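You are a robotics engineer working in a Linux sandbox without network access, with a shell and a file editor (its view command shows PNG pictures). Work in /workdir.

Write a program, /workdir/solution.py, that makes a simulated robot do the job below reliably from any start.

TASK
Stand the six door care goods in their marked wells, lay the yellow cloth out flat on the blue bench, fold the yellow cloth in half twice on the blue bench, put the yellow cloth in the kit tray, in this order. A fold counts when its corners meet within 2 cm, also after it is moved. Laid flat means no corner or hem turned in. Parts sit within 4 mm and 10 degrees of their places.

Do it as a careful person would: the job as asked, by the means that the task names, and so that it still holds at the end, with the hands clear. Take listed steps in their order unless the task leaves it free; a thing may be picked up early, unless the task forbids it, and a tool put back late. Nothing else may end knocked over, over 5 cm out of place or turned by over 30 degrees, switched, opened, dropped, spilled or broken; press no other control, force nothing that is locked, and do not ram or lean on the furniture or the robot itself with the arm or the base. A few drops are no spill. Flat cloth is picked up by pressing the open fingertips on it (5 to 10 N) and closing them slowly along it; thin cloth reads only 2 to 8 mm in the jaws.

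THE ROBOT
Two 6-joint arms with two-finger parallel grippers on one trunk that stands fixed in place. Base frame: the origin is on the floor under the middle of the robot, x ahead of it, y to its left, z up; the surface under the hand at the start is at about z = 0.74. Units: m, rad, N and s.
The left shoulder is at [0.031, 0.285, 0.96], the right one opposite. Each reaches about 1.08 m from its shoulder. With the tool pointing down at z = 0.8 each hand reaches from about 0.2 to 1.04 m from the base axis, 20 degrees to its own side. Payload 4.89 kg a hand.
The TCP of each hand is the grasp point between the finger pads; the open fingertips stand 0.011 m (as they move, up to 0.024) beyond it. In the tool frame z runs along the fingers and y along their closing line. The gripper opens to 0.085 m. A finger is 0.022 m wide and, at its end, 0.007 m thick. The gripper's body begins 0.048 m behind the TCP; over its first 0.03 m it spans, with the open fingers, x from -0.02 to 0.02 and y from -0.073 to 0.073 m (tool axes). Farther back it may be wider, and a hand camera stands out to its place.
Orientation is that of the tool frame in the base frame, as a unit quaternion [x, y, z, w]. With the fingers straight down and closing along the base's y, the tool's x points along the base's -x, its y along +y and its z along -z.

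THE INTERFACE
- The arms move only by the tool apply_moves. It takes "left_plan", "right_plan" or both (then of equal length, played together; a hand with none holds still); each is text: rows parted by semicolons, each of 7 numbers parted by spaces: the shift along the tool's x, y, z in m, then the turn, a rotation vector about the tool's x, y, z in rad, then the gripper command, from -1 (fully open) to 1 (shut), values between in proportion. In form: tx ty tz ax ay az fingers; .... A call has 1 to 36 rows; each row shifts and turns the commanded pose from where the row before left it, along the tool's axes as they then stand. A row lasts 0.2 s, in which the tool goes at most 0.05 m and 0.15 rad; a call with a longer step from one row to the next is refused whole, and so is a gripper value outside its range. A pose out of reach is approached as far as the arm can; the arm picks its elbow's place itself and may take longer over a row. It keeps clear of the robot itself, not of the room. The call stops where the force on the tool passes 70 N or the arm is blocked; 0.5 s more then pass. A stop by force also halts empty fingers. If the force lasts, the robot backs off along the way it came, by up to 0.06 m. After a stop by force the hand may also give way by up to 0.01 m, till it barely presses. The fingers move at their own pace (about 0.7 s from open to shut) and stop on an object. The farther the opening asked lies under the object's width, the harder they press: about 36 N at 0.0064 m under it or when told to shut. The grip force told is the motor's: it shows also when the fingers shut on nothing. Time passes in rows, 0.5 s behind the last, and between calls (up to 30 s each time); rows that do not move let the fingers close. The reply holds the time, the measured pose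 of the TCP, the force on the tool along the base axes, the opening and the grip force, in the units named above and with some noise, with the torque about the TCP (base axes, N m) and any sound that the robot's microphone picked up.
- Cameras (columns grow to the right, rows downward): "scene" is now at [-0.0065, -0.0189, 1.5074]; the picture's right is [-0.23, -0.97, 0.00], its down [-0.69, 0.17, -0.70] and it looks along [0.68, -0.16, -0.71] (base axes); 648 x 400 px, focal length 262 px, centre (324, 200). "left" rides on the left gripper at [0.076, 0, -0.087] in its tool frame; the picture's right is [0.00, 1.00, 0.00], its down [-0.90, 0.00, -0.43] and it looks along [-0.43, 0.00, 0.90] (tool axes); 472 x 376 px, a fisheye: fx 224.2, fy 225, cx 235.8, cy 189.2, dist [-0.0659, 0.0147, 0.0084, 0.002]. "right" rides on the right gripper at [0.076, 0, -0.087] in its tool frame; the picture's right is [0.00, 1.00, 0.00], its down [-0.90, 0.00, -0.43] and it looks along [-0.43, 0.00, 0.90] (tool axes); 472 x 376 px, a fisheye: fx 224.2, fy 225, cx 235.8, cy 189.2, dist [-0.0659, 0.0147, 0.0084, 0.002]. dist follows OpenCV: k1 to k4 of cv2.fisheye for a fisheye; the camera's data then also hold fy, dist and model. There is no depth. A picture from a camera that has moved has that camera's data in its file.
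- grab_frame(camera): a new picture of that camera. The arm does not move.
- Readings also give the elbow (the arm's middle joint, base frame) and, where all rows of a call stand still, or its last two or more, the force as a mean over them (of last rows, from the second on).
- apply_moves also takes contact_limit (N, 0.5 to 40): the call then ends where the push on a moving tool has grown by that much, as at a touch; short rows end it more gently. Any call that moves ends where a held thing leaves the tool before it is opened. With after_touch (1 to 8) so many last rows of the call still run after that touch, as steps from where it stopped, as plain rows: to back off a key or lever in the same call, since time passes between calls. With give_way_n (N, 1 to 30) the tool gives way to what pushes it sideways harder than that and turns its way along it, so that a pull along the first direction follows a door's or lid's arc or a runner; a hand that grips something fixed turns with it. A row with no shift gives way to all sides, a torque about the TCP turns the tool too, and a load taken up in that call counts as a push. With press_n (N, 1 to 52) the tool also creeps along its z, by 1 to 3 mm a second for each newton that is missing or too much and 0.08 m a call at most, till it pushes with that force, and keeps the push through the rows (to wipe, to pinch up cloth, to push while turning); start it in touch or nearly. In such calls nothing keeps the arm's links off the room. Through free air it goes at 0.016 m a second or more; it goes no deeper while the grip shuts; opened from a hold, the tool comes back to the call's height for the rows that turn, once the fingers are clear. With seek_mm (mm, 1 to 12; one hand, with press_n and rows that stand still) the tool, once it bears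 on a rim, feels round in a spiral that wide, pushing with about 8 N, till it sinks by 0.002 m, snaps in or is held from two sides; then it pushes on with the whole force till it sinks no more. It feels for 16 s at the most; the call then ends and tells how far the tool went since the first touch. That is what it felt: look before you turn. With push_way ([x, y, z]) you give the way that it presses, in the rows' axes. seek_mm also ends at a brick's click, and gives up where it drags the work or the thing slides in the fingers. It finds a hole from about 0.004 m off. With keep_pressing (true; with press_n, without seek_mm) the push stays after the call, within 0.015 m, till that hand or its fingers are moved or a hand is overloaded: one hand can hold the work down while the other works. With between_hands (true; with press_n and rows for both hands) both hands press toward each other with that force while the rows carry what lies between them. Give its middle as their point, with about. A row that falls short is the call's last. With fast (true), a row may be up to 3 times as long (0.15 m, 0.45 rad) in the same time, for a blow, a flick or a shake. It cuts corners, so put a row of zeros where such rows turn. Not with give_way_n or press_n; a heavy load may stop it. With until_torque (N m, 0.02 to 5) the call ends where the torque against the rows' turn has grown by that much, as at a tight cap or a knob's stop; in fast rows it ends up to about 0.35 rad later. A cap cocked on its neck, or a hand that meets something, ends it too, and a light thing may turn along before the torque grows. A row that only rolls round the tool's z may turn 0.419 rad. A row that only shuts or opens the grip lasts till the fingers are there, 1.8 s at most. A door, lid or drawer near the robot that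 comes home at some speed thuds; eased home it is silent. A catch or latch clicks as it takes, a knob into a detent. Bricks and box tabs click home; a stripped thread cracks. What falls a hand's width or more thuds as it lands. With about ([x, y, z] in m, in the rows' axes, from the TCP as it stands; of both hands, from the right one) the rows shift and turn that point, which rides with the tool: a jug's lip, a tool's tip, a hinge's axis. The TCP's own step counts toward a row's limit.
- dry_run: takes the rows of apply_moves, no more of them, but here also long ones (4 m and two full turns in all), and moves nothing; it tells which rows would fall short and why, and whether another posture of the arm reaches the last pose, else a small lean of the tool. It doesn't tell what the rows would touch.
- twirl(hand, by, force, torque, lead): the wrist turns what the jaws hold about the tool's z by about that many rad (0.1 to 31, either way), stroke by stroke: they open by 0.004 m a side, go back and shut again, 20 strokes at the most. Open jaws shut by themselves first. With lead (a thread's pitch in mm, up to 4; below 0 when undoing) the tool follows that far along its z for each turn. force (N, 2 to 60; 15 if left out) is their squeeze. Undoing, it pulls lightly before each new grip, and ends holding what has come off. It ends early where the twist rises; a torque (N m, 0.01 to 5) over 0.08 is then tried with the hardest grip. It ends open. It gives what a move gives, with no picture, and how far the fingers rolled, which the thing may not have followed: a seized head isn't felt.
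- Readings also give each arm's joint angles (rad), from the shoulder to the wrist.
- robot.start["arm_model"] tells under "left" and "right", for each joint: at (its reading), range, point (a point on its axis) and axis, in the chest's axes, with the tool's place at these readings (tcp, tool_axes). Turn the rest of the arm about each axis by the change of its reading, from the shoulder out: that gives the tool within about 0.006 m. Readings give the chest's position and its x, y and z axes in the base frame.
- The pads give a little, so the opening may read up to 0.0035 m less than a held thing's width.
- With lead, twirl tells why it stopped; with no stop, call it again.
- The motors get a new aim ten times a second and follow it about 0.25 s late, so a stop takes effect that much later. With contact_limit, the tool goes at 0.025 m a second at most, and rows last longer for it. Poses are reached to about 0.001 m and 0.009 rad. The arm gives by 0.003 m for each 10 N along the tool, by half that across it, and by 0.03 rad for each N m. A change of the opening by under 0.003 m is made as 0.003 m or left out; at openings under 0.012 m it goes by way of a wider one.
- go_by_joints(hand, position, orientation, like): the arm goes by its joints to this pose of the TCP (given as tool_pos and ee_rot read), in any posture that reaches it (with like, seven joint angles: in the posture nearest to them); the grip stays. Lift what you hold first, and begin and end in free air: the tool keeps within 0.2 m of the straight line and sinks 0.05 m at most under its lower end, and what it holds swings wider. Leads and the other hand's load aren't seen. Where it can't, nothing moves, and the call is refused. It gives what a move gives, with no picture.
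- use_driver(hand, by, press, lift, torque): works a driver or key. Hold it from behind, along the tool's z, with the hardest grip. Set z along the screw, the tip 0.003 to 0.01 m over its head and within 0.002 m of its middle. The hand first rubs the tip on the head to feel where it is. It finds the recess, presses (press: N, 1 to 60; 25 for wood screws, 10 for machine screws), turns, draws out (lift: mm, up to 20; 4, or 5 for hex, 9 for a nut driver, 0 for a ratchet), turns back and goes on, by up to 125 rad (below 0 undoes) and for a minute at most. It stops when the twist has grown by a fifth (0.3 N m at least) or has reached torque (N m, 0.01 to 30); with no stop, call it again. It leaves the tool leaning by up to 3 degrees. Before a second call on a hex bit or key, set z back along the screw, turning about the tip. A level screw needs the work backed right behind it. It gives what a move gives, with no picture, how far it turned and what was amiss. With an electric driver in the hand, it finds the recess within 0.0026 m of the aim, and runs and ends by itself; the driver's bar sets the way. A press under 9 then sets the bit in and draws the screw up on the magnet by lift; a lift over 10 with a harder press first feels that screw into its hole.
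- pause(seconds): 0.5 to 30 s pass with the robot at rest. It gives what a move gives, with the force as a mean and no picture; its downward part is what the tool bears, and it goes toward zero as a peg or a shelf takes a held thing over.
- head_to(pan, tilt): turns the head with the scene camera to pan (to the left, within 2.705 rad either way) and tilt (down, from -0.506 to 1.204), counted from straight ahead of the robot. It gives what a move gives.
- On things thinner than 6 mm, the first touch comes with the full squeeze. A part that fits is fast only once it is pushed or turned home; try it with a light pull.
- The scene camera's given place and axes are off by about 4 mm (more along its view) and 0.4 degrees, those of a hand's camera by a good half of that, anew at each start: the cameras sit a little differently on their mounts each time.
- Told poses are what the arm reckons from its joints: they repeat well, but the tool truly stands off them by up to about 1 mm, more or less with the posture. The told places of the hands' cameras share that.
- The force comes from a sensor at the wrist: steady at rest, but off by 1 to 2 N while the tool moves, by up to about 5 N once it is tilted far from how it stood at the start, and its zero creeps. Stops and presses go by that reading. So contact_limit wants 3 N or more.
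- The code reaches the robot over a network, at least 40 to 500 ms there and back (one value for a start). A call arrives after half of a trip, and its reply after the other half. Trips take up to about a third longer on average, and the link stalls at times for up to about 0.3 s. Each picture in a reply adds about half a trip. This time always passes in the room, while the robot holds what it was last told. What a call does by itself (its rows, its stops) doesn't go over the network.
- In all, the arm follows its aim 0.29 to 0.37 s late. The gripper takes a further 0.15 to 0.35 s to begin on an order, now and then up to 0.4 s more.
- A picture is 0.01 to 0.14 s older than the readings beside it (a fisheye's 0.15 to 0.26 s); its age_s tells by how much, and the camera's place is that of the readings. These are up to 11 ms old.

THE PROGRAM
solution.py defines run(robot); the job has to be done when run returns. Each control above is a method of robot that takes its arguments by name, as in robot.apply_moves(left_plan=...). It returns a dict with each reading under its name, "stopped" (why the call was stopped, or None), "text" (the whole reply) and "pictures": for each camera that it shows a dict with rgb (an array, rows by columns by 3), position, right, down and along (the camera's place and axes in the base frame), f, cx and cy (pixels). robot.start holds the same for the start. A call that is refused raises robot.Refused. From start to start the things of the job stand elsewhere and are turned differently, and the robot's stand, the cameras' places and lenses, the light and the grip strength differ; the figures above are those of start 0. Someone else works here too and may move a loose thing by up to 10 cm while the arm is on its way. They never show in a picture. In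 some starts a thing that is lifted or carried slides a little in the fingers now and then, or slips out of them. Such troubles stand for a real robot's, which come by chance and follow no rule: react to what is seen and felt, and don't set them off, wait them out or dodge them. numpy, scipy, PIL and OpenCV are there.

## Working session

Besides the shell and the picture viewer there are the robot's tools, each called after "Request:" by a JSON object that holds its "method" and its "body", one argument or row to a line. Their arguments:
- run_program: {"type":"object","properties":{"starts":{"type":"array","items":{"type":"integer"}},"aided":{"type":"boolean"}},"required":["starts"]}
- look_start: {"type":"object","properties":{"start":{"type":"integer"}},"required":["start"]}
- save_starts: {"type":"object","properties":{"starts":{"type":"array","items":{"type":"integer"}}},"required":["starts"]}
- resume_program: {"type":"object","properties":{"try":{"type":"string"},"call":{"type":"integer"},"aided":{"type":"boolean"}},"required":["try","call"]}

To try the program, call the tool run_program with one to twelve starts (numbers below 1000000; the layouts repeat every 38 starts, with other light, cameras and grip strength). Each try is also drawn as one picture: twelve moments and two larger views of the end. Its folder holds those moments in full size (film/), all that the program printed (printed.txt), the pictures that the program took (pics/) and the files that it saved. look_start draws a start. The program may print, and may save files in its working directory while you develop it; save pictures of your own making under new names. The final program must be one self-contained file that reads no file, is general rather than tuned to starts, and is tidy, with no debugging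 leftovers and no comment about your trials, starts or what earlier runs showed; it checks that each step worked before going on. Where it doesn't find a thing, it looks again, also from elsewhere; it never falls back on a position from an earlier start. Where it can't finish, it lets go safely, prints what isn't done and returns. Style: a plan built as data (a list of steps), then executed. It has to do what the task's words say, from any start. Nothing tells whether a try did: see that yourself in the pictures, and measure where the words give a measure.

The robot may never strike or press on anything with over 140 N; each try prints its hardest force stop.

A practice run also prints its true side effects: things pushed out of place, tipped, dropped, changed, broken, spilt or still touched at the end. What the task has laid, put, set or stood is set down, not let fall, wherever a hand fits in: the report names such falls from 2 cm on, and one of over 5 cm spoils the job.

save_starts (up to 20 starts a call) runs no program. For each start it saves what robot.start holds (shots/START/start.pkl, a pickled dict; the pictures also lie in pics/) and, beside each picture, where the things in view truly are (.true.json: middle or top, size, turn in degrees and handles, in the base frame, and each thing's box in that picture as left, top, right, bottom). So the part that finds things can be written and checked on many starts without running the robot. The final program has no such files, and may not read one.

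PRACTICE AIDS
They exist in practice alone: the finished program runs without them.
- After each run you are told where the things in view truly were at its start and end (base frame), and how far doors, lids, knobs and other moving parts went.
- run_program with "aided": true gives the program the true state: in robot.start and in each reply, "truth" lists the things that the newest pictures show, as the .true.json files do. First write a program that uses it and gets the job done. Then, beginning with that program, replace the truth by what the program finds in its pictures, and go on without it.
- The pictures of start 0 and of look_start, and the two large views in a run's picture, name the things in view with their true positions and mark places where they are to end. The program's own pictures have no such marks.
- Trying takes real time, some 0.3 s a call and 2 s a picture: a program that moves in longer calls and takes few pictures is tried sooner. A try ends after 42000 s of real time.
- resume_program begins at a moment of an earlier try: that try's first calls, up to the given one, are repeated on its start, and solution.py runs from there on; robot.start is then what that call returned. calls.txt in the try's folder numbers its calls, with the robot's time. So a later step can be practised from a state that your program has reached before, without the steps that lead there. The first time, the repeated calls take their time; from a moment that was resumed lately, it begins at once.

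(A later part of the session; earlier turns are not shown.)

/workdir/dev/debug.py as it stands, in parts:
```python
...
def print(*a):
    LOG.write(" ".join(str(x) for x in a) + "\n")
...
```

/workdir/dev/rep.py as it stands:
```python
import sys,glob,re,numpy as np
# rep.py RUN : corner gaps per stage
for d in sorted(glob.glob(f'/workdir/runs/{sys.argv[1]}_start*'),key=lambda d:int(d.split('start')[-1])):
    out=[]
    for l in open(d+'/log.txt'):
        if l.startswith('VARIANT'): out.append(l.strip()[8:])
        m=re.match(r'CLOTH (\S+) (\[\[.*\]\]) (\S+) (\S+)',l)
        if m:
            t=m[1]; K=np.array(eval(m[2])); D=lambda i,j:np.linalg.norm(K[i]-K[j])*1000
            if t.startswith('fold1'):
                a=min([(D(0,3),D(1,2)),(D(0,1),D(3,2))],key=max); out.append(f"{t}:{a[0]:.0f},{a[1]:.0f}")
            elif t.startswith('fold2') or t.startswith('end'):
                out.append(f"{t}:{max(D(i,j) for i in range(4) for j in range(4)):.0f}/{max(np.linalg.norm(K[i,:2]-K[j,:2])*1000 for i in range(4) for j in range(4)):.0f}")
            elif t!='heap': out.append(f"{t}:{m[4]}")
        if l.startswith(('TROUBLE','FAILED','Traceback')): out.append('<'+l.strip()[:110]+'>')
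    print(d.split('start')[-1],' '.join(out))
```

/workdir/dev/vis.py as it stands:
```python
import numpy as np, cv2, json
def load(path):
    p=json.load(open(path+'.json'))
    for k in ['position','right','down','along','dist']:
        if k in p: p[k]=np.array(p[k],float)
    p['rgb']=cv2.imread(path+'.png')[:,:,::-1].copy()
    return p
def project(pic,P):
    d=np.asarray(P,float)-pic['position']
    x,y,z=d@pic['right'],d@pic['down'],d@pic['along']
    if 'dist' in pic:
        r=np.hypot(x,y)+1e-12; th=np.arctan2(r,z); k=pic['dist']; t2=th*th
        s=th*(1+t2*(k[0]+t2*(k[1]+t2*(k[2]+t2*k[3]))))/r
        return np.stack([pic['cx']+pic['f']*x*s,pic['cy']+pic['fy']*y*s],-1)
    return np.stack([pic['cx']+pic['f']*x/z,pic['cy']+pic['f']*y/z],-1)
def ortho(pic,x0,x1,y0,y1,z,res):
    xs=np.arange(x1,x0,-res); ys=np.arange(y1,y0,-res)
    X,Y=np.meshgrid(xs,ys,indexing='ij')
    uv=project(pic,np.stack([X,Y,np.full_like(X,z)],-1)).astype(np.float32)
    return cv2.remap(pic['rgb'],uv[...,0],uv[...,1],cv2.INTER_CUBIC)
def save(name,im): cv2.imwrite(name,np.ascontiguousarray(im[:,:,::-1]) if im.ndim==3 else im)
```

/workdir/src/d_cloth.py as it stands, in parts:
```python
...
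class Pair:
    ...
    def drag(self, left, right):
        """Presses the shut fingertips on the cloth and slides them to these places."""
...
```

```bash
cd /workdir && python dev/rep.py 020; for s in 1 3 7 16; do echo "--- $s"; grep -E "^==|TROUBLE|FAILED|OUTLINE|SIDE|BELOW|BITE" runs/020_start$s/log.txt | cut -c1-220; done
```

```text
1 g0:0.24 r1:0.72 gdrag:0.75 gbit:0.75 <TROUBLE a hand has missed the cloth or a layer of it> r2:0.75 gdrag:0.75 gbit:0.75 <TROUBLE a hand has missed the cloth or a layer of it> r3:0.75 gdrag:0.75 gbit:0.75 <TROUBLE a hand has missed the cloth or a layer of it> r4:0.75 gdrag:0.75 gbit:0.75 <TROUBLE a hand has missed the cloth or a layer of it> r5:0.75 gdrag:0.75 gbit:0.75 <TROUBLE a hand has missed the cloth or a layer of it> r6:0.75 <FAILED not flat> gfail:0.75
2 g0:0.32 r1:0.38 g1:0.38 r2:0.53 gdrag:0.56 gbit:0.56 r3:0.99 gdrag:0.97 gbit:0.98 gf1:0.51 gf1:0.51 fold1:4,8 gdrag:0.46 gbit:0.48 fold1t:3,30 gdrag:0.5 gbit:0.49 gf2:0.24 gf2:0.24 fold2:11/11 gdrag:0.25 gbit:0.25 end:13/9
3 g0:0.3 r1:0.66 gdrag:0.61 gbit:0.62 r2:0.97 gdrag:0.96 gbit:0.96 r3:1.0 gdrag:0.98 gbit:0.99 gf1:0.52 gf1:0.52 fold1:1,3 gdrag:0.49 gbit:0.49 <TROUBLE a hand has missed the cloth or a layer of it> fold1:4,10 gdrag:0.42 gbit:0.41 <TROUBLE a hand has missed the cloth or a layer of it> <FAILED twice> gfail:0.41
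6 g0:0.3 r1:0.67 gdrag:0.68 gbit:0.68 r2:0.99 gdrag:0.97 gbit:0.98 gf1:0.52 gf1:0.52 fold1:4,9 gdrag:0.49 gbit:0.5 fold1t:1,10 gdrag:0.51 gbit:0.5 gf2:0.28 gf2:0.28 fold2:9/9 gdrag:0.27 gbit:0.26 end:7/7
7 g0:0.33 r1:0.64 gdrag:0.76 gbit:0.76 r2:0.99 gdrag:0.98 gbit:0.98 gf1:0.53 gf1:0.53 fold1:2,5 gdrag:0.5 gbit:0.5 fold1t:159,8 gdrag:0.48 gbit:0.48 gf2:0.35 gf2:0.35 fold2:175/175 gdrag:0.33 gbit:0.33 end:160/160
9 g0:0.27 r1:0.5 gdrag:0.55 gbit:0.55 <TROUBLE a hand has missed the cloth or a layer of it> r2:0.55 gdrag:0.55 gbit:0.55 r3:0.99 gdrag:0.99 gbit:0.99 gf1:0.52 gf1:0.52 fold1:2,9 gdrag:0.48 gbit:0.49 fold1t:2,9 gdrag:0.5 gbit:0.5 gf2:0.27 gf2:0.27 fold2:8/7 gdrag:0.26 gbit:0.26 end:7/7
11 g0:0.31 r1:0.63 gdrag:0.65 gbit:0.66 r2:0.98 gdrag:0.99 gbit:0.99 gf1:0.52 gf1:0.52 fold1:2,4 gdrag:0.5 gbit:0.52 fold1t:4,6 gdrag:0.52 gbit:0.52 gf2:0.27 gf2:0.27 fold2:10/9 gdrag:0.27 gbit:0.26 end:10/9
13 g0:0.26 r1:0.56 gdrag:0.53 gbit:0.56 r2:1.0 gdrag:0.98 gbit:0.98 gf1:0.51 gf1:0.52 fold1:5,4 gdrag:0.5 gbit:0.51 fold1t:2,6 gdrag:0.5 gbit:0.5 gf2:0.27 gf2:0.27 fold2:9/9 gdrag:0.27 gbit:0.26 end:19/19
14 g0:0.25 r1:0.52 gdrag:0.49 gbit:0.51 r2:1.0 gdrag:0.98 gbit:0.98 gf1:0.52 gf1:0.52 fold1:1,2 gdrag:0.5 gbit:0.52 fold1t:1,5 gdrag:0.5 gbit:0.51 gf2:0.27 gf2:0.27 fold2:4/3 gdrag:0.27 gbit:0.27 end:11/9
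16 g0:0.28 r1:0.45 gdrag:0.47 gbit:0.48 r2:0.99 gdrag:0.98 gbit:0.98 r3:1.0 gdrag:0.97 gbit:0.99 gf1:0.5 gf1:0.5 fold1:5,3 gdrag:0.46 gbit:0.47 <TROUBLE a hand has missed the cloth or a layer of it> fold1:17,4 gdrag:0.38 gbit:0.37 <TROUBLE a hand has missed the cloth or a layer of it> <FAILED twice> gfail:0.37
21 g0:0.32 r1:0.78 gdrag:0.86 gbit:0.86 r2:0.99 gdrag:0.99 gbit:0.99 gf1:0.52 gf1:0.52 fold1:6,11 gdrag:0.5 gbit:0.51 fold1t:3,12 gdrag:0.5 gbit:0.5 gf2:0.27 gf2:0.27 fold2:14/14 gdrag:0.27 gbit:0.26 end:25/25
27 g0:0.3 r1:0.5 gdrag:0.51 gbit:0.51 r2:0.98 gdrag:0.98 gbit:0.97 gf1:0.51 gf1:0.51 fold1:4,6 gdrag:0.49 gbit:0.52 fold1t:2,8 gdrag:0.51 gbit:0.51 gf2:0.27 gf2:0.27 fold2:8/8 gdrag:0.27 gbit:0.26 end:4/4
--- 1
== heap
OUTLINE area 0.249 len [0.1589 0.184  0.2558 0.0873] blunt [0.0139 0.0072 0.0628 0.0005] waves [0.0195 0.0072 0.0212 0.0078] corners [[0.776, 0.018], [0.935, 0.009], [1.024, -0.151], [0.782, -0.07]]
== g0
OUTLINE area 0.237 len [0.1545 0.1989 0.2633 0.0709] blunt [0.0055 0.0074 0.0798 0.0007] waves [0.0201 0.0061 0.0263 0.0063] corners [[0.775, 0.0], [0.929, 0.005], [1.028, -0.168], [0.783, -0.07]]
== r1
OUTLINE area 0.756 len [0.2152 0.2642 0.2401 0.2998] blunt [0.0075 0.0053 0.0016 0.0056] waves [0.0068 0.0047 0.0013 0.0038] corners [[0.676, 0.047], [0.891, 0.028], [0.903, -0.236], [0.663, -0.253]]
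== g1
BITE 0.007859412086189222 0.5868594120861892
TROUBLE a hand has missed the cloth or a layer of it
== r2
OUTLINE area 0.786 len [0.2187 0.2786 0.2433 0.2992] blunt [0.006  0.0003 0.0079 0.0051] waves [0.0067 0.0046 0.0009 0.0041] corners [[0.571, 0.047], [0.79, 0.047], [0.819, -0.23], [0.576, -0.252]]
== g2
BITE 0.007859412086189222 0.5868594120861892
TROUBLE a hand has missed the cloth or a layer of it
== r3
OUTLINE area 0.784 len [0.2192 0.2791 0.2416 0.2991] blunt [0.0068 0.0004 0.0073 0.0038] waves [0.0055 0.0045 0.001  0.0041] corners [[0.571, 0.046], [0.79, 0.048], [0.818, -0.23], [0.578, -0.253]]
== g3
BITE 0.007859412086189222 0.5868594120861892
TROUBLE a hand has missed the cloth or a layer of it
== r4
OUTLINE area 0.785 len [0.2189 0.28   0.2419 0.2983] blunt [0.0059 0.0005 0.0076 0.0035] waves [0.0054 0.0043 0.0008 0.0042] corners [[0.571, 0.046], [0.79, 0.049], [0.819, -0.23], [0.578, -0.252]]
== g4
BITE 0.007859412086189222 0.5868594120861892
TROUBLE a hand has missed the cloth or a layer of it
== r5
OUTLINE area 0.786 len [0.2188 0.2805 0.243  0.2982] blunt [0.0063 0.0005 0.0078 0.0043] waves [0.0053 0.0042 0.0008 0.0035] corners [[0.571, 0.046], [0.79, 0.049], [0.819, -0.23], [0.577, -0.253]]
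== g5
BITE 0.007859412086189222 0.5868594120861892
TROUBLE a hand has missed the cloth or a layer of it
== r6
OUTLINE area 0.786 len [0.2185 0.2798 0.2425 0.2988] blunt [0.006  0.0008 0.0075 0.0043] waves [0.0057 0.0042 0.0008 0.0044] corners [[0.571, 0.046], [0.789, 0.048], [0.818, -0.23], [0.577, -0.253]]
FAILED not flat
== gfail
--- 3
== heap
OUTLINE area 0.298 len [0.1983 0.1734 0.1352 0.2034] blunt [0.0426 0.0007 0.0258 0.0078] waves [0.0237 0.0754 0.0794 0.0724] corners [[0.715, 0.055], [0.905, -0.002], [0.935, -0.173], [0.808, -0.127]]
== g0
OUTLINE area 0.282 len [0.1857 0.1653 0.1317 0.1935] blunt [0.0328 0.0003 0.0246 0.0093] waves [0.0222 0.0744 0.0804 0.0686] corners [[0.723, 0.045], [0.902, -0.006], [0.931, -0.169], [0.805, -0.131]]
== r1
OUTLINE area 0.659 len [0.2054 0.2767 0.1993 0.2922] blunt [0.0235 0.0059 0.0202 0.0059] waves [0.0073 0.0119 0.0148 0.0181] corners [[0.688, 0.025], [0.893, 0.031], [0.901, -0.246], [0.702, -0.267]]
== g1
BITE 0.007859412086189222 0.5868594120861892
== r2
OUTLINE area 0.98 len [0.2876 0.2927 0.2907 0.2851] blunt [0.0056 0.0033 0.0027 0.0053] waves [0.0074 0.0029 0.0018 0.0036] corners [[0.636, 0.08], [0.922, 0.051], [0.89, -0.24], [0.602, -0.203]]
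== g2
BITE 0.007859412086189222 0.5868594120861892
== r3
OUTLINE area 0.994 len [0.2895 0.2899 0.2914 0.2897] blunt [0.0052 0.0028 0.0004 0.0027] waves [0.0025 0.0014 0.0007 0.0014] corners [[0.603, 0.051], [0.893, 0.056], [0.896, -0.234], [0.605, -0.239]]
== gf1
BITE 0.011859412086189224 0.5868594120861892
BELOW [0.598 0.05 ] due [0.604 0.056]
BELOW [ 0.614 -0.244] due [ 0.604 -0.236]
== fold1
OUTLINE area 0.496 len [0.1439 0.2916 0.1444 0.2897] blunt [0.0029 0.0029 0.003  0.0007] waves [0.0023 0.0017 0.0009 0.0011] corners [[0.6, 0.046], [0.743, 0.051], [0.755, -0.24], [0.611, -0.244]]
== gturn
BITE 0.014859412086189223 0.5868594120861892
TROUBLE a hand has missed the cloth or a layer of it
== fold1
OUTLINE area 0.437 len [0.113  0.2923 0.1412 0.2889] blunt [0.0004 0.0027 0.0032 0.0046] waves [0.0019 0.0017 0.001  0.0051] corners [[0.595, 0.045], [0.708, 0.05], [0.713, -0.243], [0.572, -0.243]]
== gturn
BITE 0.014859412086189223 0.5868594120861892
TROUBLE a hand has missed the cloth or a layer of it
FAILED twice
== gfail
--- 7
== heap
OUTLINE area 0.339 len [0.2784 0.1402 0.1173 0.2563] blunt [0.079  0.0039 0.0178 0.0016] waves [0.0192 0.0855 0.0044 0.0178] corners [[0.669, 0.053], [0.923, -0.062], [0.905, -0.201], [0.791, -0.173]]
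== g0
OUTLINE area 0.318 len [0.2648 0.1372 0.1132 0.2456] blunt [0.0711 0.0035 0.0183 0.0019] waves [0.0195 0.0822 0.0053 0.0854] corners [[0.676, 0.043], [0.918, -0.065], [0.901, -0.201], [0.791, -0.174]]
== r1
OUTLINE area 0.662 len [0.2106 0.1903 0.2575 0.3104] blunt [0.017  0.0023 0.0061 0.0189] waves [0.0021 0.0256 0.0649 0.009 ] corners [[0.697, 0.062], [0.901, 0.007], [0.917, -0.182], [0.667, -0.247]]
== g1
BITE 0.007859412086189222 0.5868594120861892
== r2
OUTLINE area 1.005 len [0.2939 0.2927 0.2939 0.2869] blunt [0.0058 0.0025 0.0004 0.0023] waves [0.0013 0.0028 0.002  0.0036] corners [[0.603, 0.062], [0.897, 0.057], [0.891, -0.236], [0.597, -0.225]]
== gf1
BITE 0.011859412086189224 0.5868594120861892
BELOW [0.603 0.064] due [0.604 0.056]
BELOW [ 0.597 -0.235] due [ 0.604 -0.236]
== fold1
OUTLINE area 0.509 len [0.1461 0.2957 0.1458 0.2942] blunt [0.0056 0.0025 0.0014 0.001 ] waves [0.001  0.0008 0.0006 0.0012] corners [[0.6, 0.058], [0.747, 0.057], [0.743, -0.239], [0.597, -0.236]]
== gturn
BITE 0.014859412086189223 0.5868594120861892
== fold1t
OUTLINE area 0.478 len [0.2863 0.1402 0.2886 0.1434] blunt [0.0241 0.0032 0.001  0.0045] waves [0.0124 0.001  0.0044 0.0021] corners [[0.599, 0.018], [0.885, 0.013], [0.885, -0.127], [0.596, -0.126]]
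== gf2
BITE 0.01145888623229961 0.5844588862322996
BELOW [0.58   0.0612] due [0.604  0.0122]
BELOW [ 0.618  -0.1236] due [ 0.604  -0.1046]
== fold2
OUTLINE area 0.346 len [0.15   0.1865 0.1575 0.1917] blunt [0.0097 0.006  0.0027 0.027 ] waves [0.0128 0.0046 0.0248 0.0699] corners [[0.587, 0.064], [0.737, 0.074], [0.745, -0.113], [0.588, -0.128]]
== gstow
BITE 0.009958886232299553 0.5809588862322995
== end
OUTLINE area 0.273 len [0.1861 0.4852 0.5243 0.1577] blunt [0.0202 0.0957 0.2073 0.1303] waves [0.0479 0.016  0.0501 0.0577] corners [[0.735, -0.268], [0.897, -0.176], [0.741, -0.635], [0.746, -0.111]]
--- 16
== heap
OUTLINE area 0.285 len [0.1846 0.1997 0.2439 0.0847] blunt [0.0115 0.0187 0.063  0.0032] waves [0.0233 0.0035 0.0289 0.0061] corners [[0.686, -0.007], [0.869, 0.023], [0.942, -0.163], [0.71, -0.089]]
== g0
OUTLINE area 0.273 len [0.172  0.2277 0.2536 0.0678] blunt [0.0039 0.0112 0.0793 0.0044] waves [0.0161 0.0107 0.0292 0.0087] corners [[0.69, -0.025], [0.853, 0.03], [0.951, -0.176], [0.712, -0.09]]
== r1
OUTLINE area 0.47 len [0.1765 0.1776 0.2538 0.2493] blunt [0.0244 0.0049 0.0645 0.0063] waves [0.0238 0.0348 0.0894 0.0153] corners [[0.701, 0.014], [0.873, -0.023], [0.967, -0.174], [0.72, -0.234]]
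== g1
BITE 0.007859412086189222 0.5868594120861892
== r2
OUTLINE area 1.002 len [0.2969 0.2951 0.291  0.2832] blunt [0.005  0.0039 0.0008 0.0035] waves [0.0009 0.002  0.0024 0.0056] corners [[0.613, 0.056], [0.91, 0.064], [0.909, -0.231], [0.618, -0.227]]
== g2
BITE 0.007859412086189222 0.5868594120861892
== r3
OUTLINE area 1.014 len [0.295  0.2913 0.2919 0.2932] blunt [0.0041 0.0024 0.0005 0.0008] waves [0.0017 0.0015 0.001  0.001 ] corners [[0.613, 0.068], [0.908, 0.059], [0.898, -0.232], [0.606, -0.225]]
== gf1
BITE 0.011859412086189224 0.5868594120861892
BELOW [0.615 0.052] due [0.604 0.056]
BELOW [ 0.615 -0.233] due [ 0.604 -0.236]
== fold1
OUTLINE area 0.507 len [0.1474 0.2946 0.1428 0.2928] blunt [0.002  0.0025 0.0025 0.002 ] waves [0.0026 0.0023 0.001  0.0035] corners [[0.611, 0.057], [0.758, 0.059], [0.757, -0.236], [0.614, -0.236]]
== gturn
BITE 0.011359412086189164 0.5833594120861891
TROUBLE a hand has missed the cloth or a layer of it
== fold1
OUTLINE area 0.425 len [0.1262 0.2946 0.1183 0.2912] blunt [0.005  0.0027 0.0033 0.0006] waves [0.0019 0.0015 0.0009 0.006 ] corners [[0.587, 0.056], [0.713, 0.057], [0.71, -0.237], [0.592, -0.236]]
== gturn
BITE 0.014859412086189223 0.5868594120861892
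TROUBLE a hand has missed the cloth or a layer of it
FAILED twice
== gfail
```

```bash
cd /workdir && cat dev/strip.py dev/crop.py dev/rep.py; for s in 2 13 21 27 1 3 6 7 9 11 14 16; do echo "--- $s"; awk '/^==/{tag=$2} /^BITE/{print tag, prev} {prev=$0}' runs/020_start$s/log.txt | sed -E 's/l \[[^]]*\] e[0-9.]* //; s/r \[[^]]*\] e[0-9.]* //; s/F=\[[^]]*\]//g' | cut -c1-120; done
```

```text
import sys,glob,pickle; sys.path.insert(0,'/workdir/dev')
from vis import *
# strip.py run starts tags scale
run=sys.argv[1]; starts=sys.argv[2].split(','); tags=sys.argv[3].split(','); res=float(sys.argv[4]); per=int(sys.argv[5]) if len(sys.argv)>5 else 1
rows=[]
for s in starts:
    row=[]
    for tag in tags:
        fs=sorted(glob.glob(f'/workdir/runs/{run}_start{s}/d*_{tag}_*.pkl'))
        n=len(np.arange(0.98,0.56,-res)); im=np.zeros((n,len(np.arange(0.13,-0.29,-res)),3),np.uint8)
        if fs:
            p=pickle.load(open(fs[-1],'rb')); im=ortho(p,0.56,0.98,-0.29,0.13,0.742,res)
            for t in p['truth'] or []:
                if t['name']=='yellow cloth':
                    for i,c in enumerate(t['own_corners']): cv2.circle(im,(int((0.13-c[1])/res),int((0.98-c[0])/res)),2,[(255,0,0),(0,160,0),(0,0,255),(0,0,0)][i],-1)
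                    cv2.putText(im,f"{s} {tag} {t['lies_open']}",(2,12),0,0.45,(255,255,255),1)
        row.append(im)
    rows.append(np.hstack(row))
while len(rows)%per: rows.append(rows[0]*0)
save('/workdir/pics/m.png',np.vstack([np.hstack(rows[i:i+per]) for i in range(0,len(rows),per)]))
import sys,glob,pickle; sys.path.insert(0,'/workdir/dev')
from vis import *
import os
cols=int(sys.argv[1]); sc=float(sys.argv[2]); x0,x1,y0,y1=map(int,sys.argv[3].split(','))
ims=[]
for pat in sys.argv[4:]:
  for f in sorted(glob.glob('/workdir/runs/'+pat)):
    p=pickle.load(open(f,'rb')); im=cv2.resize(p['rgb'][y0:y1,x0:x1],None,fx=sc,fy=sc,interpolation=cv2.INTER_CUBIC)
    im=(255*(im/255.)**0.75).astype(np.uint8)
    cv2.putText(im,f.split('/')[-2].split('start')[-1]+' '+os.path.basename(f)[1:-4],(3,14),0,0.5,(255,0,0),1); ims.append(im)
while len(ims)%cols: ims.append(ims[0]*0)
save('/workdir/pics/m.png',np.vstack([np.hstack(ims[i:i+cols]) for i in range(0,len(ims),cols)]))
import sys,glob,re,numpy as np
# rep.py RUN : corner gaps per stage
for d in sorted(glob.glob(f'/workdir/runs/{sys.argv[1]}_start*'),key=lambda d:int(d.split('start')[-1])):
    out=[]
    for l in open(d+'/log.txt'):
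        if l.startswith('VARIANT'): out.append(l.strip()[8:])
        m=re.match(r'CLOTH (\S+) (\[\[.*\]\]) (\S+) (\S+)',l)
        if m:
            t=m[1]; K=np.array(eval(m[2])); D=lambda i,j:np.linalg.norm(K[i]-K[j])*1000
            if t.startswith('fold1'):
                a=min([(D(0,3),D(1,2)),(D(0,1),D(3,2))],key=max); out.append(f"{t}:{a[0]:.0f},{a[1]:.0f}")
            elif t.startswith('fold2') or t.startswith('end'):
                out.append(f"{t}:{max(D(i,j) for i in range(4) for j in range(4)):.0f}/{max(np.linalg.norm(K[i,:2]-K[j,:2])*1000 for i in range(4) for j in range(4)):.0f}")
            elif t!='heap': out.append(f"{t}:{m[4]}")
        if l.startswith(('TROUBLE','FAILED','Traceback')): out.append('<'+l.strip()[:110]+'>')
    print(d.split('start')[-1],' '.join(out))
--- 2
g2   t=142.5 w=0.0015 g=21.8  w=0.0019 g=8.0    (31s)
gf1   t=184.1 w=0.0015 g=21.6  w=0.0015 g=22.0    (7s)
gturn   t=241.6 w=0.0027 g=7.4  w=0.0027 g=3.3    (37s)
gf2   t=289.5 w=0.0019 g=21.8  w=0.0019 g=21.6    (13s)
gstow   t=350.0 w=0.0027 g=21.7  w=0.0030 g=21.4    (20s)
--- 13
g1   t=83.4 w=0.0016 g=21.0  w=0.0016 g=20.8    (10s)
gf1   t=119.5 w=0.0016 g=20.6  w=0.0016 g=21.2    (8s)
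gturn   t=174.2 w=0.0019 g=20.8  w=0.0029 g=4.0    (36s)
gf2   t=219.8 w=0.0019 g=21.0  w=0.0019 g=20.7    (17s)
gstow   t=277.1 w=0.0029 g=20.7  w=0.0032 g=20.6    (11s)
--- 21
g1   t=83.0 w=0.0016 g=34.0  w=0.0016 g=33.4    (6s)
gf1   t=119.0 w=0.0016 g=34.5  w=0.0016 g=33.6    (8s)
gturn   t=169.9 w=0.0020 g=33.7  w=0.0020 g=33.8    (12s)
gf2   t=216.0 w=0.0020 g=33.5  w=0.0020 g=33.7    (9s)
gstow   t=274.4 w=0.0028 g=33.3  w=0.0028 g=33.5    (12s)
--- 27
g1   t=80.5 w=0.0022 g=28.0  w=0.0014 g=27.7    (8s)
gf1   t=120.3 w=0.0014 g=27.4  w=0.0014 g=27.2    (9s)
gturn   t=172.3 w=0.0022 g=27.5  w=0.0022 g=27.4    (11s)
gf2   t=218.7 w=0.0022 g=28.1  w=0.0022 g=27.4    (9s)
gstow   t=277.5 w=0.0029 g=27.7  w=0.0029 g=27.9    (14s)
--- 1
g1   t=81.1 w=0.0016 g=35.9  w=0.0000 g=28.1    (8s)
g2   t=111.6 w=0.0016 g=35.9  w=0.0000 g=28.8    (9s)
g3   t=141.9 w=0.0016 g=35.9  w=0.0000 g=25.0    (9s)
g4   t=171.9 w=0.0016 g=35.6  w=0.0000 g=29.1    (8s)
g5   t=202.9 w=0.0016 g=35.7  w=0.0000 g=27.0    (10s)
--- 3
g1   t=83.6 w=0.0021 g=31.0  w=0.0015 g=30.3    (9s)
g2   t=119.0 w=0.0015 g=31.5  w=0.0015 g=30.6    (7s)
gf1   t=155.5 w=0.0015 g=30.2  w=0.0015 g=30.9    (9s)
gturn   t=205.7 w=0.0009 g=30.8  w=0.0021 g=30.8    (12s)
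gturn   t=243.6 w=0.0021 g=30.6  w=0.0000 g=25.0    (17s)
--- 6
g1   t=87.9 w=0.0017 g=33.8  w=0.0017 g=34.1    (9s)
gf1   t=128.1 w=0.0017 g=33.8  w=0.0017 g=33.9    (9s)
gturn   t=185.2 w=0.0020 g=34.5  w=0.0020 g=33.2    (12s)
gf2   t=236.8 w=0.0020 g=33.9  w=0.0020 g=33.5    (10s)
gstow   t=301.8 w=0.0026 g=33.6  w=0.0026 g=34.0    (15s)
--- 7
g1   t=74.6 w=0.0017 g=31.1  w=0.0017 g=30.6    (9s)
gf1   t=113.2 w=0.0017 g=31.2  w=0.0017 g=31.1    (9s)
gturn   t=168.4 w=0.0020 g=30.9  w=0.0020 g=30.9    (15s)
gf2   t=218.4 w=0.0017 g=31.0  w=0.0017 g=30.4    (9s)
gstow   t=297.0 w=0.0025 g=8.3  w=0.0017 g=30.9    (37s)
--- 9
g1   t=81.5 w=0.0000 g=17.8  w=0.0016 g=21.4    (9s)
g2   t=109.1 w=0.0016 g=22.3  w=0.0016 g=21.6    (8s)
gf1   t=148.6 w=0.0016 g=21.6  w=0.0016 g=22.1    (8s)
gturn   t=198.3 w=0.0020 g=21.3  w=0.0024 g=21.8    (9s)
gf2   t=245.3 w=0.0020 g=21.7  w=0.0020 g=21.4    (11s)
gstow   t=301.3 w=0.0027 g=22.1  w=0.0032 g=22.1    (12s)
--- 11
g1   t=88.7 w=0.0016 g=34.0  w=0.0016 g=33.9    (10s)
gf1   t=126.0 w=0.0016 g=34.5  w=0.0016 g=33.6    (10s)
gturn   t=176.9 w=0.0020 g=33.7  w=0.0020 g=33.8    (12s)
gf2   t=222.9 w=0.0020 g=34.3  w=0.0020 g=33.6    (10s)
gstow   t=282.6 w=0.0029 g=33.9  w=0.0029 g=33.6    (13s)
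--- 14
g1   t=78.5 w=0.0016 g=28.3  w=0.0016 g=29.1    (10s)
gf1   t=114.9 w=0.0016 g=28.7  w=0.0016 g=28.6    (9s)
gturn   t=164.4 w=0.0019 g=29.3  w=0.0019 g=29.0    (11s)
gf2   t=209.1 w=0.0019 g=29.0  w=0.0019 g=28.7    (11s)
gstow   t=265.3 w=0.0029 g=28.4  w=0.0029 g=28.8    (16s)
--- 16
g1   t=79.8 w=0.0015 g=41.1  w=0.0015 g=40.8    (9s)
g2   t=118.5 w=0.0015 g=40.7  w=0.0015 g=40.9    (11s)
gf1   t=156.1 w=0.0015 g=41.1  w=0.0015 g=40.7    (9s)
gturn   t=221.7 w=0.0025 g=15.6  w=0.0000 g=31.0    (33s)
gturn   t=260.3 w=0.0015 g=40.7  w=0.0029 g=41.1    (13s)
```

```bash
cd /workdir && for s in 3 16 7; do echo "--- $s"; awk '/^== gturn/{p=1} /^== fold1t|^FAILED/{p=0} p' runs/020_start$s/log.txt | sed -E 's/F=\[[^]]*\]//g' | cut -c1-190 | head -34; done; ls runs/020_start3
```

```text
--- 3
== gturn
  t=185.0 l [0.6376 0.0294 0.7947] e1.4 w=0.0000 g=24.4  r [ 0.6474 -0.2249  0.7945] e1.5 w=0.0000 g=24.8    (4s)
  t=186.4 l [0.6358 0.0285 0.7666] e1.1 w=0.0000 g=24.9  r [ 0.6452 -0.2246  0.7662] e1.0 w=0.0000 g=24.7    (4s)
  t=187.8 l [0.636  0.0284 0.7663] e0.4 w=0.0000 g=25.1  r [ 0.6452 -0.2247  0.7649] e1.3 w=0.0000 g=25.3  {'press_n': 4}  (6s)
  t=189.3 l [0.6044 0.029  0.7662] e0.9 w=0.0000 g=24.9  r [ 0.6048 -0.2245  0.7651] e1.8 w=0.0000 g=25.0  {'press_n': 4}  (8s)
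  t=190.7 l [0.6033 0.0296 0.8127] e1.5 w=0.0000 g=25.3  r [ 0.6029 -0.2245  0.8123] e2.0 w=0.0000 g=25.6    (6s)
CLOTH gdrag [[0.581, 0.049, 0.713], [0.577, -0.244, 0.725], [0.569, -0.245, 0.729], [0.581, 0.049, 0.714]] 0.746 0.49
  t=198.4 l [0.5381 0.0325 0.7491] e0.7 w=0.0465 g=0.0  r [ 0.5385 -0.2275  0.7491] e0.3 w=0.0480 g=0.1    (9s)
  t=200.0 l [0.5795 0.0321 0.7491] e0.8 w=0.0468 g=0.7  r [ 0.5789 -0.2275  0.7498] e0.6 w=0.0480 g=0.0    (4s)
  t=201.6 l [0.5755 0.0329 0.7743] e0.7 w=0.0465 g=0.0  r [ 0.5758 -0.2272  0.7739] e0.6 w=0.0480 g=0.0    (7s)
  t=203.8 l [0.5647 0.032  0.7599] e0.6 w=0.0141 g=0.1  r [ 0.5649 -0.227   0.7604] e0.6 w=0.0135 g=0.2    (11s)
  t=205.7 l [0.5647 0.032  0.7599] e0.0 w=0.0009 g=30.8  r [ 0.5649 -0.2274  0.7605] e0.4 w=0.0021 g=30.8    (12s)
BITE 0.014859412086189223 0.5868594120861892
CLOTH gbit [[0.581, 0.048, 0.713], [0.571, -0.242, 0.758], [0.567, -0.241, 0.76], [0.586, 0.048, 0.736]] 0.76 0.49
TROUBLE a hand has missed the cloth or a layer of it
  t=207.9 l [0.5647 0.032  0.7599] e0.0 w=0.0297 g=0.1  r [ 0.5649 -0.2274  0.7605] e0.0 w=0.0300 g=0.1    (10s)
  t=209.4 l [0.5189 0.0317 0.7803] e0.3 w=0.0297 g=0.0  r [ 0.5191 -0.227   0.7807] e0.5 w=0.0300 g=0.0    (7s)
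  t=211.2 l [0.519  0.0316 0.7803] e0.1 w=0.0396 g=0.2  r [ 0.5192 -0.227   0.7807] e0.1 w=0.0399 g=0.1    (2s)
  t=212.6 l [0.5193 0.0318 0.8304] e0.4 w=0.0396 g=0.1  r [ 0.5185 -0.2268  0.8308] e0.7 w=0.0399 g=0.1    (1s)
== fold1
  t=219.6 l [0.5991 0.1782 0.9601] e2.0 w=0.0489 g=0.1  r [ 0.6609 -0.0898  1.0304] e1.0 w=0.0840 g=0.1    (8s)
CLOTH fold1 [[0.582, 0.05, 0.712], [0.577, -0.244, 0.724], [0.568, -0.244, 0.729], [0.582, 0.049, 0.716]] 0.746 0.47
OUTLINE area 0.437 len [0.113  0.2923 0.1412 0.2889] blunt [0.0004 0.0027 0.0032 0.0046] waves [0.0019 0.0017 0.001  0.0051] corners [[0.595, 0.045], [0.708, 0.05], [0.713, -0.243], [0.572, 
== gturn
  t=222.6 l [0.63   0.0239 0.7944] e0.5 w=0.0000 g=25.5  r [ 0.61   -0.2286  0.794 ] e1.2 w=0.0000 g=24.0    (4s)
  t=224.0 l [0.6297 0.024  0.7664] e0.4 w=0.0000 g=25.0  r [ 0.6087 -0.2286  0.7657] e0.6 w=0.0000 g=25.2    (5s)
  t=225.4 l [0.6298 0.024  0.7661] e0.3 w=0.0000 g=25.3  r [ 0.6089 -0.2285  0.7652] e0.5 w=0.0000 g=24.9  {'press_n': 4}  (8s)
  t=226.8 l [0.6046 0.0247 0.7661] e0.6 w=0.0000 g=25.1  r [ 0.6043 -0.2289  0.7651] e0.3 w=0.0000 g=25.2  {'press_n': 4}  (9s)
  t=228.2 l [0.6032 0.0244 0.812 ] e2.2 w=0.0000 g=25.1  r [ 0.6034 -0.2279  0.8125] e1.7 w=0.0000 g=25.1    (8s)
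CLOTH gdrag [[0.584, 0.043, 0.685], [0.584, -0.246, 0.715], [0.574, -0.248, 0.716], [0.582, 0.044, 0.689]] 0.747 0.42
  t=235.9 l [0.5386 0.0268 0.7497] e0.8 w=0.0480 g=0.1  r [ 0.5391 -0.2312  0.7488] e0.6 w=0.0480 g=0.1    (13s)
  t=237.4 l [0.5786 0.0276 0.7488] e0.5 w=0.0480 g=0.1  r [ 0.5791 -0.2318  0.7492] e0.4 w=0.0480 g=0.4    (5s)
  t=239.0 l [0.5748 0.0273 0.7742] e0.5 w=0.0480 g=0.1  r [ 0.5744 -0.2316  0.7739] e0.9 w=0.0480 g=0.1    (8s)
  t=241.2 l [0.5652 0.0275 0.7605] e0.4 w=0.0135 g=0.1  r [ 0.5655 -0.2314  0.7612] e1.2 w=0.0141 g=0.0    (12s)
--- 16
== gturn
  t=186.9 l [0.6466 0.0399 0.7939] e1.0 w=0.0000 g=32.8  r [ 0.6503 -0.2177  0.7945] e0.9 w=0.0000 g=23.1    (4s)
  t=188.3 l [0.6476 0.0386 0.766 ] e0.7 w=0.0000 g=33.2  r [ 0.6492 -0.2175  0.7661] e0.4 w=0.0000 g=22.8    (4s)
  t=189.7 l [0.6476 0.0387 0.7658] e0.2 w=0.0000 g=33.1  r [ 0.6495 -0.2175  0.7656] e0.6 w=0.0000 g=23.0  {'press_n': 4}  (7s)
  t=191.3 l [0.6049 0.0392 0.7659] e0.7 w=0.0000 g=32.4  r [ 0.6044 -0.2178  0.7656] e0.6 w=0.0000 g=23.5  {'press_n': 4}  (8s)
  t=192.8 l [0.6036 0.0389 0.8128] e1.3 w=0.0000 g=33.5  r [ 0.6035 -0.2175  0.8122] e1.9 w=0.0000 g=22.9    (6s)
CLOTH gdrag [[0.576, 0.054, 0.721], [0.578, -0.233, 0.714], [0.576, -0.234, 0.715], [0.57, 0.058, 0.724]] 0.748 0.46
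  t=200.6 l [0.5389 0.0419 0.7486] e0.7 w=0.0485 g=0.1  r [ 0.5392 -0.2206  0.7491] e0.4 w=0.0481 g=0.0    (10s)
  t=202.0 l [0.5787 0.0425 0.7499] e0.8 w=0.0485 g=0.1  r [ 0.5791 -0.2214  0.7493] e0.8 w=0.0481 g=0.0    (4s)
  t=203.6 l [0.5757 0.0418 0.7735] e0.9 w=0.0485 g=0.0  r [ 0.5754 -0.2201  0.7736] e0.8 w=0.0481 g=0.1    (7s)
  t=205.8 l [0.5646 0.0423 0.7601] e0.6 w=0.0141 g=0.5  r [ 0.5646 -0.2208  0.7606] e0.8 w=0.0137 g=0.1    (10s)
  t=207.8 l [0.5647 0.0423 0.7601] e0.1 w=0.0072 g=32.9  r [ 0.5647 -0.2208  0.7606] e0.1 w=0.0000 g=32.7    (9s)
  t=210.2 l [0.5646 0.0423 0.7601] e0.1 w=0.0485 g=0.1  r [ 0.5647 -0.2208  0.7606] e0.0 w=0.0481 g=0.0    (10s)
  t=211.6 l [0.5787 0.0428 0.7496] e0.8 w=0.0485 g=0.1  r [ 0.5788 -0.2205  0.749 ] e0.3 w=0.0481 g=0.1    (6s)
  t=213.2 l [0.5716 0.0416 0.7743] e0.6 w=0.0485 g=0.1  r [ 0.5718 -0.2205  0.7738] e0.4 w=0.0481 g=0.1    (8s)
  t=215.5 l [0.5624 0.0421 0.7601] e0.7 w=0.0137 g=0.1  r [ 0.5619 -0.2207  0.76  ] e0.2 w=0.0141 g=0.0    (10s)
  t=221.7 l [0.5625 0.0421 0.76  ] e0.1 w=0.0025 g=15.6  r [ 0.5619 -0.2206  0.76  ] e0.1 w=0.0000 g=31.0    (33s)
BITE 0.011359412086189164 0.5833594120861891
CLOTH gbit [[0.589, 0.052, 0.747], [0.58, -0.232, 0.713], [0.576, -0.233, 0.714], [0.561, 0.051, 0.761]] 0.761 0.47
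TROUBLE a hand has missed the cloth or a layer of it
  t=223.9 l [0.5625 0.0421 0.76  ] e0.0 w=0.0304 g=0.1  r [ 0.5619 -0.2206  0.76  ] e0.0 w=0.0300 g=0.1    (11s)
  t=225.5 l [0.5163 0.0422 0.7805] e0.5 w=0.0304 g=0.1  r [ 0.5162 -0.2203  0.7811] e0.8 w=0.0300 g=0.0    (7s)
  t=227.7 l [0.5164 0.0422 0.7805] e0.1 w=0.0405 g=0.0  r [ 0.5163 -0.2203  0.7811] e0.1 w=0.0401 g=0.0    (4s)
  t=229.1 l [0.5167 0.0419 0.8305] e0.4 w=0.0405 g=0.2  r [ 0.5159 -0.2203  0.8303] e0.9 w=0.0401 g=0.0    (2s)
== fold1
  t=236.1 l [0.6001 0.1803 0.9599] e0.3 w=0.0492 g=0.0  r [ 0.6604 -0.0897  1.0299] e0.5 w=0.0847 g=0.0    (8s)
CLOTH fold1 [[0.588, 0.052, 0.717], [0.58, -0.232, 0.713], [0.576, -0.233, 0.714], [0.571, 0.056, 0.717]] 0.746 0.46
OUTLINE area 0.425 len [0.1262 0.2946 0.1183 0.2912] blunt [0.005  0.0027 0.0033 0.0006] waves [0.0019 0.0015 0.0009 0.006 ] corners [[0.587, 0.056], [0.713, 0.057], [0.71, -0.237], [0.592, 
== gturn
  t=239.2 l [0.6237 0.0386 0.794 ] e0.9 w=0.0000 g=30.0  r [ 0.6285 -0.2173  0.7939] e1.1 w=0.0000 g=32.8    (4s)
  t=240.7 l [0.6227 0.0378 0.7662] e0.5 w=0.0000 g=30.3  r [ 0.6276 -0.217   0.7666] e0.6 w=0.0000 g=32.8    (4s)
  t=242.1 l [0.6228 0.0379 0.7658] e0.4 w=0.0000 g=30.2  r [ 0.6276 -0.2169  0.7656] e1.0 w=0.0000 g=32.7  {'press_n': 4}  (8s)
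  t=243.3 l [0.6038 0.0382 0.7658] e0.3 w=0.0000 g=30.3  r [ 0.6053 -0.2165  0.7655] e1.3 w=0.0000 g=32.9  {'press_n': 4}  (8s)
  t=244.8 l [0.6038 0.0377 0.8129] e1.3 w=0.0000 g=30.1  r [ 0.6028 -0.2171  0.8125] e1.9 w=0.0000 g=32.9    (8s)
--- 7
== gturn
  t=145.6 l [0.6422 0.0374 0.794 ] e0.5 w=0.0000 g=25.5  r [ 0.635  -0.2194  0.7942] e1.1 w=0.0000 g=24.9    (4s)
  t=147.2 l [0.6426 0.0385 0.766 ] e0.7 w=0.0000 g=24.9  r [ 0.6337 -0.2188  0.766 ] e0.4 w=0.0000 g=24.7    (4s)
  t=148.7 l [0.6426 0.0382 0.7645] e1.5 w=0.0000 g=24.9  r [ 0.6337 -0.2188  0.7655] e0.5 w=0.0000 g=24.6  {'press_n': 4}  (8s)
  t=150.5 l [0.6054 0.0388 0.7645] e1.3 w=0.0000 g=25.1  r [ 0.6049 -0.219   0.7659] e1.3 w=0.0000 g=25.6  {'press_n': 4}  (11s)
  t=152.0 l [0.6027 0.0371 0.8125] e2.1 w=0.0000 g=25.3  r [ 0.6026 -0.2188  0.8125] e2.1 w=0.0000 g=24.5    (8s)
CLOTH gdrag [[0.574, 0.057, 0.72], [0.57, -0.229, 0.731], [0.574, -0.235, 0.728], [0.575, 0.06, 0.719]] 0.748 0.5
  t=160.1 l [0.5392 0.0411 0.7486] e0.8 w=0.0484 g=0.0  r [ 0.5384 -0.2229  0.7491] e0.9 w=0.0484 g=0.0    (10s)
  t=161.9 l [0.5792 0.0417 0.7495] e1.0 w=0.0484 g=0.2  r [ 0.5793 -0.2224  0.7489] e0.7 w=0.0484 g=0.0    (4s)
  t=163.7 l [0.5752 0.0405 0.7738] e0.6 w=0.0484 g=0.1  r [ 0.5755 -0.222   0.774 ] e0.3 w=0.0484 g=0.0    (7s)
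  t=166.0 l [0.5653 0.0415 0.7601] e0.6 w=0.0137 g=0.1  r [ 0.5654 -0.2217  0.7608] e0.8 w=0.0143 g=0.0    (10s)
  t=168.4 l [0.5654 0.0415 0.7601] e0.1 w=0.0020 g=30.9  r [ 0.5654 -0.2216  0.7608] e0.1 w=0.0020 g=30.9    (15s)
BITE 0.014859412086189223 0.5868594120861892
CLOTH gbit [[0.585, 0.052, 0.752], [0.57, -0.227, 0.759], [0.571, -0.231, 0.758], [0.576, 0.058, 0.716]] 0.759 0.5
  t=171.4 l [0.6698 0.04   0.9413] e1.0 w=0.0020 g=30.4  r [ 0.6688 -0.2222  0.9418] e0.8 w=0.0020 g=30.8    (21s)
  t=176.2 l [0.6101 0.0337 0.9416] e0.2 w=0.0020 g=30.7  r [0.873  0.034  0.9409] e0.8 w=0.0020 g=30.5    (34s)
  t=179.6 l [ 0.6097 -0.1193  0.7781] e0.5 w=0.0020 g=30.3  r [ 0.8728 -0.1197  0.779 ] e1.2 w=0.0020 g=31.1    (26s)
  t=181.4 l [ 0.6097 -0.1193  0.7778] e0.3 w=0.0140 g=0.1  r [ 0.8729 -0.1196  0.779 ] e0.1 w=0.0140 g=0.0    (10s)
  t=182.9 l [ 0.6099 -0.1416  0.8106] e0.4 w=0.0140 g=0.1  r [ 0.8733 -0.1424  0.8117] e0.4 w=0.0140 g=0.1    (6s)
  t=185.3 l [ 0.6098 -0.1415  0.8105] e0.2 w=0.0400 g=0.1  r [ 0.8733 -0.1419  0.8115] e0.5 w=0.0400 g=0.0    (3s)
  t=186.9 l [ 0.6102 -0.142   0.8605] e0.6 w=0.0400 g=0.1  r [ 0.8729 -0.142   0.8618] e0.5 w=0.0400 g=0.0    (2s)
  t=191.3 l [0.6804 0.0413 0.9409] e0.8 w=0.0400 g=0.0  r [ 0.6801 -0.222   0.9411] e0.7 w=0.0400 g=0.1    (5s)
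calls.txt
d001_heap_right.pkl
d002_g0_right.pkl
d003_r1_right.pkl
d004_gdrag_scene.pkl
d005_gbit_scene.pkl
d006_r2_right.pkl
d007_gdrag_scene.pkl
d008_gbit_scene.pkl
d009_r3_right.pkl
d010_gdrag_scene.pkl
d011_gbit_scene.pkl
d012_gf1_left.pkl
d013_gf1_right.pkl
d014_fold1_right.pkl
d015_gdrag_scene.pkl
d016_gbit_scene.pkl
d017_fold1_right.pkl
d018_gdrag_scene.pkl
d019_gbit_scene.pkl
d020_gfail_scene.pkl
film
film.png
log.txt
pics
printed.txt
solution.py
```

```bash
cd /workdir && cat > dev/drag.py <<'EOF'
import sys,glob,re,numpy as np
# drag.py RUN: per pick-up, true near corners before / after drag / after bite
np.set_printoptions(precision=0,suppress=True,linewidth=250)
want=sys.argv[2].split(',') if len(sys.argv)>2 else None
for d in sorted(glob.glob(f'/workdir/runs/{sys.argv[1]}_start*'),key=lambda d:int(d.split('start')[-1])):
    tag=None; prev=None; out=None; press=[]
    for l in open(d+'/log.txt'):
        if l.startswith('=='): tag=l.split()[1]
        if 'press_n' in l:
            m=re.findall(r'[lr] \[([^\]]*)\]',l); press.append([np.array(x.split(),float) for x in m])
        if l.startswith('OUTLINE'): out=np.array(eval(l.split('corners')[1]))
        m=re.match(r'CLOTH (\S+) (\[\[.*\]\]) (\S+) (\S+)',l)
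        if m:
            K=np.array(eval(m[2]))
            if m[1]=='gdrag': dr=K; mv=[(press[-1][i][0]-press[-2][i][0])*1000 for i in (0,1)]
            elif m[1]=='gbit':
                if want and tag not in want: continue
                idx=[i for i in np.argsort(-dr[:,1]) if dr[i,0]<0.62]
                f=lambda K:' '.join(f"{(K[i,0]-.59)*1000:4.0f}/{(K[i,2]-.74)*1000:<3.0f}" for i in idx)
                print(d.split('start')[-1].rjust(3),tag.ljust(5),'meas',((out[[0,3],0]-.59)*1000),'true',f(prev),'| move',np.array(mv),'| drag',f(dr),'| bit',f(K))
            else: prev=K
EOF
python dev/drag.py 020 gturn; python dev/drag.py 020 gf2;  python dev/drag.py 020 gstow
```

```text
  2 gturn meas [ 7. 11.] true    6/1      2/1      9/1      5/6   | move [-28. -33.] | drag  -19/-11  -17/-18   -6/-19  -18/-20 | bit  -22/19   -15/16     5/5    -25/21 
  3 gturn meas [10. 21.] true    5/1      5/2     19/1     17/3   | move [-32. -40.] | drag   -9/-27   -9/-26  -13/-15  -21/-11 | bit   -9/-27   -4/-4   -19/18   -23/20 
  3 gturn meas [  5. -18.] true   -8/-24   -8/-28  -13/-16  -22/-11 | move [-25.  -5.] | drag   -8/-51   -6/-55   -6/-25  -16/-24 | bit   -6/-18    1/-53   -3/-27  -14/-26
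  6 gturn meas [10.  4.] true   11/1      7/1      5/2      5/1   | move [-31. -26.] | drag  -15/-11  -18/-13  -21/-6   -16/-12 | bit  -17/16   -21/19   -20/18   -18/17 
  7 gturn meas [10.  7.] true   12/1     12/2      6/1      6/1   | move [-37. -29.] | drag  -15/-21  -16/-20  -20/-9   -16/-12 | bit  -14/-24   -5/12   -20/19   -19/18 
  9 gturn meas [ 9. 14.] true    7/1      6/1     14/2      9/1   | move [-31. -36.] | drag  -16/-16  -17/-16  -15/-15  -15/-21 | bit  -22/18   -23/19   -21/19     0/9  
 11 gturn meas [14. 10.] true   11/2     13/1      8/1      9/1   | move [-35. -31.] | drag  -20/-12  -18/-13  -20/-11  -18/-12 | bit  -22/19   -19/17   -21/19   -20/18 
 13 gturn meas [18. 11.] true   17/1     12/1     11/2      7/1   | move [-39. -33.] | drag  -17/-13  -21/-15  -20/-9   -21/-17 | bit  -19/18   -24/21   -23/21   -20/19 
 14 gturn meas [15. 10.] true   12/1     11/1     10/2      8/1   | move [-36. -31.] | drag  -17/-15  -19/-16  -20/-6   -18/-12 | bit  -19/18   -22/20   -18/17   -20/17 
 16 gturn meas [21. 24.] true   16/2     20/1     18/1     15/1   | move [-43. -45.] | drag  -20/-16  -14/-19  -12/-26  -14/-25 | bit  -29/21    -1/7    -10/-27  -14/-26
 16 gturn meas [-3.  2.] true  -19/-23   -2/-23  -10/-27  -14/-26 | move [-19. -22.] | drag  -12/-44    4/-38  -13/-50  -16/-48 | bit  -17/-9     7/-40   -4/-20   -7/-18
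 21 gturn meas [9. 6.] true   11/1      8/2     14/9      6/1   | move [-30. -28.] | drag  -16/-10  -18/-10  -15/4    -17/-11 | bit  -17/16   -20/18   -13/14   -18/16 
 27 gturn meas [16.  8.] true   13/3     16/1      8/3      7/1   | move [-37. -30.] | drag  -18/-15  -14/-15  -21/-6   -18/-12 | bit  -21/19   -17/16   -19/18   -19/18 
  2 gf2   meas [ 8. 10.] true    8/5     10/5   | move [-29. -31.] | drag  -21/-5   -21/-9  | bit  -21/17   -20/16 
  6 gf2   meas [5. 5.] true    7/1      6/1   | move [-25. -26.] | drag  -16/-10  -15/-10 | bit  -18/16   -16/15 
  7 gf2   meas [9. 6.] true    9/1   | move [-31. -28.] | drag  -19/-17 | bit  -22/17 
  9 gf2   meas [11.  9.] true    7/2      6/1   | move [-31. -30.] | drag  -21/-8   -21/-9  | bit  -20/18   -20/17 
 11 gf2   meas [6. 6.] true    4/2      7/1   | move [-27. -27.] | drag  -21/-8   -17/-9  | bit  -20/18   -16/16 
 13 gf2   meas [1. 5.] true    3/2      5/1   | move [-23. -25.] | drag  -20/-8   -18/-9  | bit  -19/18   -18/17 
 14 gf2   meas [5. 9.] true    6/2      6/1   | move [-27. -28.] | drag  -18/-10  -18/-12 | bit  -20/16   -19/15 
 21 gf2   meas [2. 5.] true    9/2      6/1   | move [-23. -26.] | drag  -17/-3   -18/-7  | bit  -15/15   -17/15 
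 27 gf2   meas [3. 6.] true    5/2      6/1   | move [-24. -26.] | drag  -20/-5   -17/-9  | bit  -19/17   -17/15 
  2 gstow meas [15. 21.] true   26/4     23/1     18/5     19/5   | move [-38. -43.] | drag  -16/-1   -16/-9   -24/-1   -24/-1  | bit  -13/14   -15/14   -23/19   -22/18 
  6 gstow meas [ 4. 14.] true   15/1     24/1     18/1     16/2   | move [-26. -35.] | drag  -20/-3   -11/-2   -17/-3   -19/-2  | bit  -18/16    -8/11   -15/14   -18/17 
  7 gstow meas [-3. -2.] true  -34/-5    -4/1     26/2   | move [-13. -19.] | drag  -39/-27  -19/-15    8/2   | bit   -4/9    -23/17     8/2  
  9 gstow meas [14. 22.] true   22/4     20/8     20/7     22/7   | move [-37. -44.] | drag  -19/-10  -22/-7   -22/-9   -21/-8  | bit  -20/17   -22/20   -22/19   -21/18 
 11 gstow meas [16. 13.] true   12/4     15/2     19/2     20/1   | move [-38. -36.] | drag  -23/-2   -19/-4   -16/-3   -14/-3  | bit  -21/19   -17/17   -14/15   -11/13 
 13 gstow meas [11. 23.] true   21/1     23/1     23/1     23/3   | move [-36. -44.] | drag  -22/-8   -20/-7   -21/-5   -21/-3  | bit  -20/17   -19/17   -19/18   -19/19 
 14 gstow meas [19. 19.] true   18/3     20/1     19/2     21/1   | move [-42. -42.] | drag  -21/-4   -20/-6   -21/-5   -19/-5  | bit  -21/17   -18/14   -20/16   -18/15 
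 21 gstow meas [-1. 17.] true   18/1     19/1     22/2     18/1   | move [-33. -38.] | drag  -17/-9   -19/-4   -17/0    -19/-4  | bit  -18/15   -17/15   -15/15   -17/16 
 27 gstow meas [13.  9.] true    7/3      9/2     15/1     12/1   | move [-34. -32.] | drag  -23/-4   -21/-6   -16/-5   -19/-5  | bit  -22/19   -20/18   -14/14   -17/16 
```

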